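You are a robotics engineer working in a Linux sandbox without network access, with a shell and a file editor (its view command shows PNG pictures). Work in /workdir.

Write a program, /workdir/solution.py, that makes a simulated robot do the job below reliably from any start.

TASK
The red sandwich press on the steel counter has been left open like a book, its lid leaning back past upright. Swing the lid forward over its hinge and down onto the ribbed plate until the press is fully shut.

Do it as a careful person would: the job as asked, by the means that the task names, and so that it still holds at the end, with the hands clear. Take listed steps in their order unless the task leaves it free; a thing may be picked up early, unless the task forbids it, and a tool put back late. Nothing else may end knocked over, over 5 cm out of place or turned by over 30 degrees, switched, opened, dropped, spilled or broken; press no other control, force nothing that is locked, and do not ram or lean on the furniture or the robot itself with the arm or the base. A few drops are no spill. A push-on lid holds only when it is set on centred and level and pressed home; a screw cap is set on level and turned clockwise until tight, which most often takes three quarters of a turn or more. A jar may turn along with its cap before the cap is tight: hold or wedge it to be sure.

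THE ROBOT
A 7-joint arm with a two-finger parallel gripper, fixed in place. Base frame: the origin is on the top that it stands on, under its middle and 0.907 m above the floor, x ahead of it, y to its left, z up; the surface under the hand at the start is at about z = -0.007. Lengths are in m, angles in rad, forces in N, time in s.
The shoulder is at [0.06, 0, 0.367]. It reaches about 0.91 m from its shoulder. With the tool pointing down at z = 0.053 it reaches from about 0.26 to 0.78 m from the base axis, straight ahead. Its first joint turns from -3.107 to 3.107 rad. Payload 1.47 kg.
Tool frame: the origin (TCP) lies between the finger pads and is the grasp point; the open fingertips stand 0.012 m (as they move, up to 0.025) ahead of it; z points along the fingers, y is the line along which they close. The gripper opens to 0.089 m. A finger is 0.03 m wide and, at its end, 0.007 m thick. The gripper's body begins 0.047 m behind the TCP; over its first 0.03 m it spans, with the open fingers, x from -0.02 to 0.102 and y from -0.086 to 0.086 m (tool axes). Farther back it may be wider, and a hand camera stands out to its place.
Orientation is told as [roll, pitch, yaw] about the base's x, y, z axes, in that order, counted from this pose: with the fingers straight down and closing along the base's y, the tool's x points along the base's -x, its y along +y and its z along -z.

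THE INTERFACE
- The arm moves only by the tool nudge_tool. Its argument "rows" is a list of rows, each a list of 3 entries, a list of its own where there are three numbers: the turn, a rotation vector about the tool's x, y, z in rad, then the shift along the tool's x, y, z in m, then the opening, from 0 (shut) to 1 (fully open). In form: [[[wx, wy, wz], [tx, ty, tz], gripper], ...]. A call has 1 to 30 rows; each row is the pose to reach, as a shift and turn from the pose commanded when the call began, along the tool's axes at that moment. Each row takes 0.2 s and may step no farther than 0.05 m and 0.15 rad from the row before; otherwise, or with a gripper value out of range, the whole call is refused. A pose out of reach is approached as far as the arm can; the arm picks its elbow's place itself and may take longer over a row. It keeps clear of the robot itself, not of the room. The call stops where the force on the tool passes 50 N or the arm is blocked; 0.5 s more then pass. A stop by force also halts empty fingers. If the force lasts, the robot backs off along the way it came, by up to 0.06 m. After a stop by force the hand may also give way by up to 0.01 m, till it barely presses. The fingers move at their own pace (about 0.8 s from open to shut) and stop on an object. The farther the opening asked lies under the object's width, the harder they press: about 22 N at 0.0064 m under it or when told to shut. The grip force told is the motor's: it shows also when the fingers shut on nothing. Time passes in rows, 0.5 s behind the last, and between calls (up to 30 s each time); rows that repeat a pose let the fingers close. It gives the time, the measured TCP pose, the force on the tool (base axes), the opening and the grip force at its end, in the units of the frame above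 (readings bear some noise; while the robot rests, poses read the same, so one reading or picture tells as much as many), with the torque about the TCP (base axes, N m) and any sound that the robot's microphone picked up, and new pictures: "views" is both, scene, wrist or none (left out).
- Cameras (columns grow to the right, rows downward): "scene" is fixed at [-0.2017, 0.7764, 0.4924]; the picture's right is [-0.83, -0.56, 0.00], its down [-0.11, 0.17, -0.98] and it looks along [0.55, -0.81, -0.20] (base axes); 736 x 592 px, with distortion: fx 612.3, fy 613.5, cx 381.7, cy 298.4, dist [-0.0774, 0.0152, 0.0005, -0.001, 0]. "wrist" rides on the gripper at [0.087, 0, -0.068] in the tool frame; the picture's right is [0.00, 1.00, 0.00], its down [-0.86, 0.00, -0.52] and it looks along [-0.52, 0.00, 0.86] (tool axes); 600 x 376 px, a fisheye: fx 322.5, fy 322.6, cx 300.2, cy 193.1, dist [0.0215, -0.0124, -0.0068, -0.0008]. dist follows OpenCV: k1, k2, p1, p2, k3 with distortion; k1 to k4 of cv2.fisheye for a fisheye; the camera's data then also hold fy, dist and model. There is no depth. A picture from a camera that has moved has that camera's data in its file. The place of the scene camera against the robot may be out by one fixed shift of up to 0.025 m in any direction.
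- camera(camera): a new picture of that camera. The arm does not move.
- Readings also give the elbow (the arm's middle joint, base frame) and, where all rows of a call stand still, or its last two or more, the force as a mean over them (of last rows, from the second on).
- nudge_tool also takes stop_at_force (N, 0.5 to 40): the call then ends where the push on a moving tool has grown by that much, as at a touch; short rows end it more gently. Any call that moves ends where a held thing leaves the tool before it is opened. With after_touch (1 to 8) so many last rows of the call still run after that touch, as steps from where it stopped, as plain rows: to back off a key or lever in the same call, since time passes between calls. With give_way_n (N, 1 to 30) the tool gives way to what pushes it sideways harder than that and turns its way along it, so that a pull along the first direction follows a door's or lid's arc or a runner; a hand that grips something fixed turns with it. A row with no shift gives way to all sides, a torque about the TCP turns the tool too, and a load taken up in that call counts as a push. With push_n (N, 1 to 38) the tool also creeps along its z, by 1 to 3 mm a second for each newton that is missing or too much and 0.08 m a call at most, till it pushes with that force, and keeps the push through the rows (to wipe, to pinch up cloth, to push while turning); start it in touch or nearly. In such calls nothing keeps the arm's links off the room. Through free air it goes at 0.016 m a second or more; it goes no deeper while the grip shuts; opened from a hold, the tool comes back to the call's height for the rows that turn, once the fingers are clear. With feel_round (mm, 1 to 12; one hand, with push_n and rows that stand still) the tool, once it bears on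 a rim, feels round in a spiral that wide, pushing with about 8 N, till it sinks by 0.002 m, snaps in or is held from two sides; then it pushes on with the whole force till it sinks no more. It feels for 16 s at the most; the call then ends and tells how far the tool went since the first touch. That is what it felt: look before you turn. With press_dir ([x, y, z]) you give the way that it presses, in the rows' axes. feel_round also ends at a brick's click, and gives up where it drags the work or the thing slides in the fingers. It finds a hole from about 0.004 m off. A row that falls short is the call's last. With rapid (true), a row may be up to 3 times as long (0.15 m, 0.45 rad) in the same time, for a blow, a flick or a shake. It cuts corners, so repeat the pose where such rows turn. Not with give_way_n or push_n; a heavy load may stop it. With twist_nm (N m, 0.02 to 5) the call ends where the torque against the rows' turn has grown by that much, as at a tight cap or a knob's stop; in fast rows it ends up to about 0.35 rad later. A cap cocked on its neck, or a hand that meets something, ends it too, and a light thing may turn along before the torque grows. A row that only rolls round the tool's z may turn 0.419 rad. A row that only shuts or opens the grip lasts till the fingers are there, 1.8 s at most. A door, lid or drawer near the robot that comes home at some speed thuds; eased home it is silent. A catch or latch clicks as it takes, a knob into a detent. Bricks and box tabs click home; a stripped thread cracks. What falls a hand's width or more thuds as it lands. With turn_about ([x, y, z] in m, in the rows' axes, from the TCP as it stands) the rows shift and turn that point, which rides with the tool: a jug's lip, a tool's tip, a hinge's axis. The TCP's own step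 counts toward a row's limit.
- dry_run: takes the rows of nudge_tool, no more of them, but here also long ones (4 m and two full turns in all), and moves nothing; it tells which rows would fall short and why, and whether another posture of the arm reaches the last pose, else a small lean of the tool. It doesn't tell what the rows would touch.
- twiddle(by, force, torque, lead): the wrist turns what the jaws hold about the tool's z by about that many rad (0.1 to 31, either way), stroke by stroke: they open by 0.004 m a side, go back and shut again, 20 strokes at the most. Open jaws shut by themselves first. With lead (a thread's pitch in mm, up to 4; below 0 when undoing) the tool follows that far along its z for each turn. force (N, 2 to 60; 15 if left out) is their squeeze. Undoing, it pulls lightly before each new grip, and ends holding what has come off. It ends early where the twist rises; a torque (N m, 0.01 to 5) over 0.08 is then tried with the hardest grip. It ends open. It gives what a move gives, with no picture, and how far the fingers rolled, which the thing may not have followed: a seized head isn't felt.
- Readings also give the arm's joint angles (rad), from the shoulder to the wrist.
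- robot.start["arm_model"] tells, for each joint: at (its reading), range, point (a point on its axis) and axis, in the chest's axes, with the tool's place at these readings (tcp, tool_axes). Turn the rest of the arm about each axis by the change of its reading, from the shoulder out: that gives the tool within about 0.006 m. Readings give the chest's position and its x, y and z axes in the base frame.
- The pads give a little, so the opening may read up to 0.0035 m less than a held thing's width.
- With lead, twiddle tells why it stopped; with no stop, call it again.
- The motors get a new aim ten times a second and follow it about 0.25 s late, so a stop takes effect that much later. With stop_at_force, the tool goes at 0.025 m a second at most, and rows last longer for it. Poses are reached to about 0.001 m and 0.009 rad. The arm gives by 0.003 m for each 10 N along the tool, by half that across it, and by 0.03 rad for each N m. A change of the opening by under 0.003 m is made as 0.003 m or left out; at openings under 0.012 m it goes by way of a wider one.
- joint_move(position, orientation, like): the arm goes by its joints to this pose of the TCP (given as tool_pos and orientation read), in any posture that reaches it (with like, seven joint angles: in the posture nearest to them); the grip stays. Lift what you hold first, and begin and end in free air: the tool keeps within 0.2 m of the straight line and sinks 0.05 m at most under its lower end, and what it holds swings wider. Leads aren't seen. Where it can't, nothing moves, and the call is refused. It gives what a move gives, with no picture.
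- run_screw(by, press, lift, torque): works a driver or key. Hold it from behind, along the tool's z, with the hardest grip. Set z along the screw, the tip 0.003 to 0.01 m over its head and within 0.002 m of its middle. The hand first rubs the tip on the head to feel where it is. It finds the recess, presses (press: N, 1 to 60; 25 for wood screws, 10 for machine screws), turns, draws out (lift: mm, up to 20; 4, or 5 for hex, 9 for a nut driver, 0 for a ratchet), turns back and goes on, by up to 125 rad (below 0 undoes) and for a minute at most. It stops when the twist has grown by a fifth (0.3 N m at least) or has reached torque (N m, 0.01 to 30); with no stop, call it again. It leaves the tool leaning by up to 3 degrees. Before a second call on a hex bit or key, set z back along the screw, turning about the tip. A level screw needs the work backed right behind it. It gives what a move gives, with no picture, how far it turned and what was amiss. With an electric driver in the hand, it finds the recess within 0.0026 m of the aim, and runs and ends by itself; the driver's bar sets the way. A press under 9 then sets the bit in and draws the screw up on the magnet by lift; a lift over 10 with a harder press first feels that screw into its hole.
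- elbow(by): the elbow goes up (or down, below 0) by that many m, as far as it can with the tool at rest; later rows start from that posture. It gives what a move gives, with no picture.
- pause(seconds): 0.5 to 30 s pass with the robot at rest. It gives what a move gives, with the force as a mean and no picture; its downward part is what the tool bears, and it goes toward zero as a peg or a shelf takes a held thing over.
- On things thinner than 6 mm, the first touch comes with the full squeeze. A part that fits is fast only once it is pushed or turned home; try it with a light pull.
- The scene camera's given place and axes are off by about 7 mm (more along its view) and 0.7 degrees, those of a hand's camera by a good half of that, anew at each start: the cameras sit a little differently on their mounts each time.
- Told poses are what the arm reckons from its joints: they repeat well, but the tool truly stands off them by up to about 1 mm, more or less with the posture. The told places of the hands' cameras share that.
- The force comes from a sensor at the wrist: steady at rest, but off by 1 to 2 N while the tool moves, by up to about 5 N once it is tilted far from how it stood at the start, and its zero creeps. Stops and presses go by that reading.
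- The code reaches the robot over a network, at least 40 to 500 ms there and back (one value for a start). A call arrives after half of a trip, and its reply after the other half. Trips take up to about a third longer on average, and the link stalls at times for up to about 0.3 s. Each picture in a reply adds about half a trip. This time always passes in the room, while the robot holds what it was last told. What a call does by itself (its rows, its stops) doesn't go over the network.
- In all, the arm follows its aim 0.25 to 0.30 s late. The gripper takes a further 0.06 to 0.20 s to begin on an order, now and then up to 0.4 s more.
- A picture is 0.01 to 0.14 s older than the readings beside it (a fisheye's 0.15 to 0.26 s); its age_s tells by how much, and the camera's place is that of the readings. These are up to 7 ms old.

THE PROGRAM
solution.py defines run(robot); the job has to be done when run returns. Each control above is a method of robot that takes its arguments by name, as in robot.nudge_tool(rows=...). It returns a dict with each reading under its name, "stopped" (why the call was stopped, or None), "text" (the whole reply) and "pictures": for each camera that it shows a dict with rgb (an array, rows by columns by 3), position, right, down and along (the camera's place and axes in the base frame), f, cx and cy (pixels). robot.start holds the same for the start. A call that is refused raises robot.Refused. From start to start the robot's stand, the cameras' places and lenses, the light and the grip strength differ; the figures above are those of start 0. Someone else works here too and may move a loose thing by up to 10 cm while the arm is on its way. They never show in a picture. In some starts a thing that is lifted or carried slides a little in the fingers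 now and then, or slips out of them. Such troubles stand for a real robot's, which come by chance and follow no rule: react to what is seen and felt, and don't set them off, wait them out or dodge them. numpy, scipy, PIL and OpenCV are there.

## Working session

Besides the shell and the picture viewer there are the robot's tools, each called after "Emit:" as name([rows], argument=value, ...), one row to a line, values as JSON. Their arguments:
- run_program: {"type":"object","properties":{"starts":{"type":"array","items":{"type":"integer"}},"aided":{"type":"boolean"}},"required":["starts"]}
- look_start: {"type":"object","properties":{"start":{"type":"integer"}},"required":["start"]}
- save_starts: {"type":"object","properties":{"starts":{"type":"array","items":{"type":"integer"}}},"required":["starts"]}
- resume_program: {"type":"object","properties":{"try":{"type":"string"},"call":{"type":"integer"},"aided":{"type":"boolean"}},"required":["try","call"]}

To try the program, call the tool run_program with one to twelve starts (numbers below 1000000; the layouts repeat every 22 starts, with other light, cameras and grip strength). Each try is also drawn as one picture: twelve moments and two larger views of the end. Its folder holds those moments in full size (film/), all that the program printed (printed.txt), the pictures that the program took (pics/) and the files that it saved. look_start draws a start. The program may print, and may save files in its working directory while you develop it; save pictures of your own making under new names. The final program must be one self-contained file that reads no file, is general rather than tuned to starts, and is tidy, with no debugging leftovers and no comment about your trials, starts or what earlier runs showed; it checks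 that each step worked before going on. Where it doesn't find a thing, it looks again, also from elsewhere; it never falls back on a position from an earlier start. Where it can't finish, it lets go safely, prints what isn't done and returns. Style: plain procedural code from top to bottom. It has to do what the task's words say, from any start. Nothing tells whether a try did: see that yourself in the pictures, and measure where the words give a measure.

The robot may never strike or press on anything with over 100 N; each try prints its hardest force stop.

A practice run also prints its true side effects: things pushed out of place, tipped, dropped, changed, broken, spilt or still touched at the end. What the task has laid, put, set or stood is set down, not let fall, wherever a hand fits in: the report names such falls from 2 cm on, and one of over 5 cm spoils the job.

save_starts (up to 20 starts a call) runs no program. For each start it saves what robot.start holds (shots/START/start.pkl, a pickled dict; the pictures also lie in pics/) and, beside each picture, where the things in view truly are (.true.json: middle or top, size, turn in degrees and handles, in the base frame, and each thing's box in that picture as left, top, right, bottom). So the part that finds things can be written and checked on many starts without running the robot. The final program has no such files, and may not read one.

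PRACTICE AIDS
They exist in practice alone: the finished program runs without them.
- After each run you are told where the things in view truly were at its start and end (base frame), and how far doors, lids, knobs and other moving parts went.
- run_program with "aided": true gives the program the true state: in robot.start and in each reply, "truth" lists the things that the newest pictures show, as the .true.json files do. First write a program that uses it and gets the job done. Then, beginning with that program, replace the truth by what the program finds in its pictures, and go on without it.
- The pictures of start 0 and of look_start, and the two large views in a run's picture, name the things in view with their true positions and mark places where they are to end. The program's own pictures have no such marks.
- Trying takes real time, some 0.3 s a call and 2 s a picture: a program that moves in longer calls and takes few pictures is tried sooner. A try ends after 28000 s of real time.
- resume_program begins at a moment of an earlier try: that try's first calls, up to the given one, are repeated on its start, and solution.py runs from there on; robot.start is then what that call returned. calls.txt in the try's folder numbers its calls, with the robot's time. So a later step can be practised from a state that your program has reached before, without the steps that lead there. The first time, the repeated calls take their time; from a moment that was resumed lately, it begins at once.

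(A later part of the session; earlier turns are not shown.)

View /workdir/runs/013_start951263/film.png

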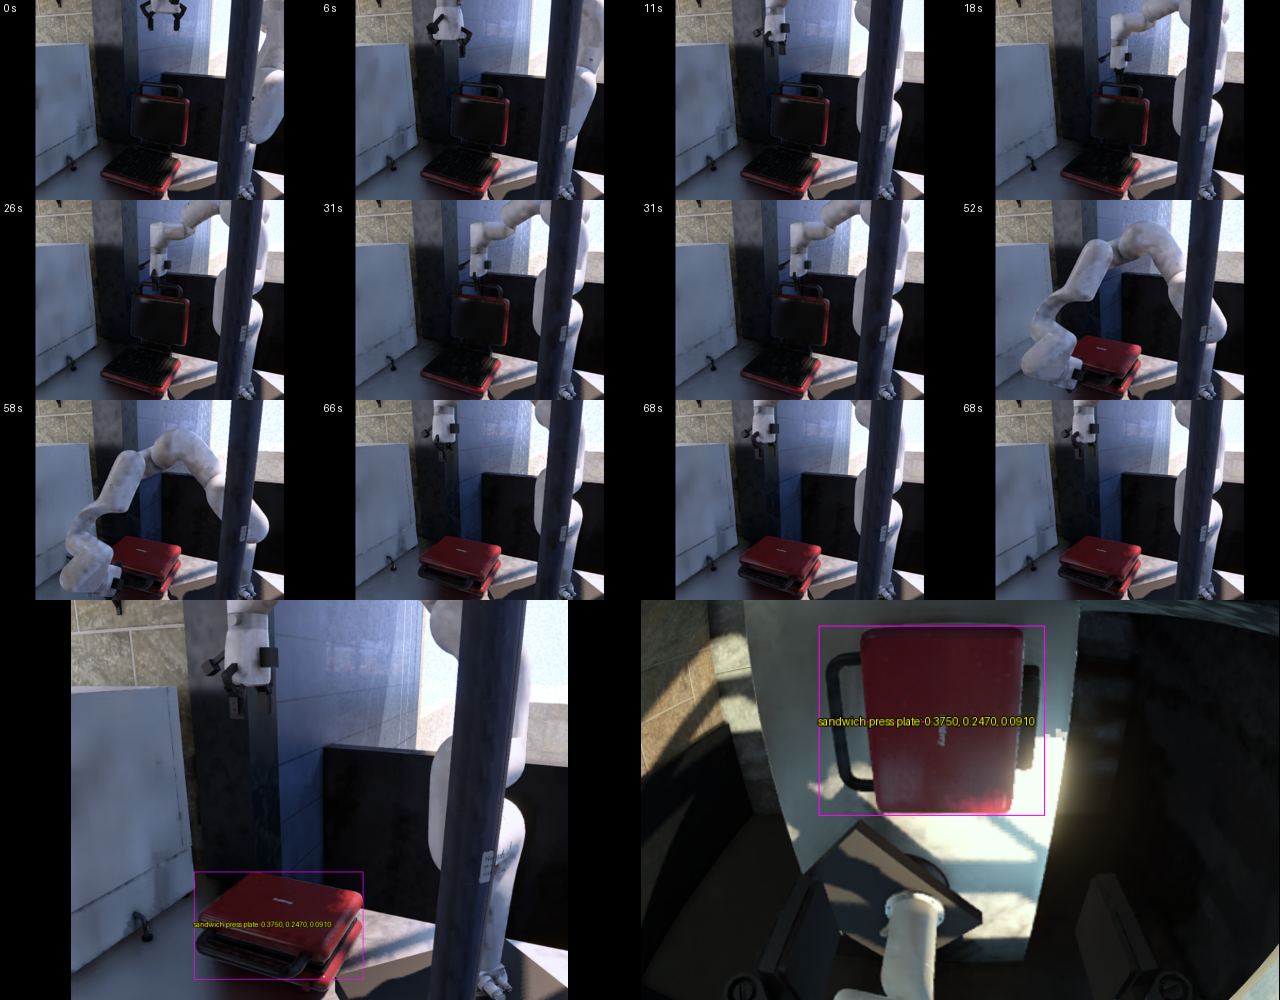

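```bash
cd /workdir && md5sum solution.py && grep -nE "DBG|FAULT|open\(|truth|print\(|^import|^from|#" solution.py
```

```text
36c4ad3c33cca36914860cac672a0e79  solution.py
6:import itertools
8:import cv2
9:import numpy as np
10:from scipy.spatial.transform import Rotation
18:# The shut press as rounded boxes about its hinge: low corner, high corner, edge radius.
34:# Close views: along the hinge and forward of it in m, swivel of the hand in degrees.
42:# Seeing
232:# Moving
322:# The steps of the job
348:            # The camera's mounting error turns with the hand, so two headings cancel it sideways.
379:    # Aim a little off the nearer end stop, so that closing never presses the lid against it.
403:    # A lid let go of part way would slam, so it is led back to where it rested.
460:    print(f"Shutting the press is not done: {trouble}." if trouble else "The press is shut.")
```

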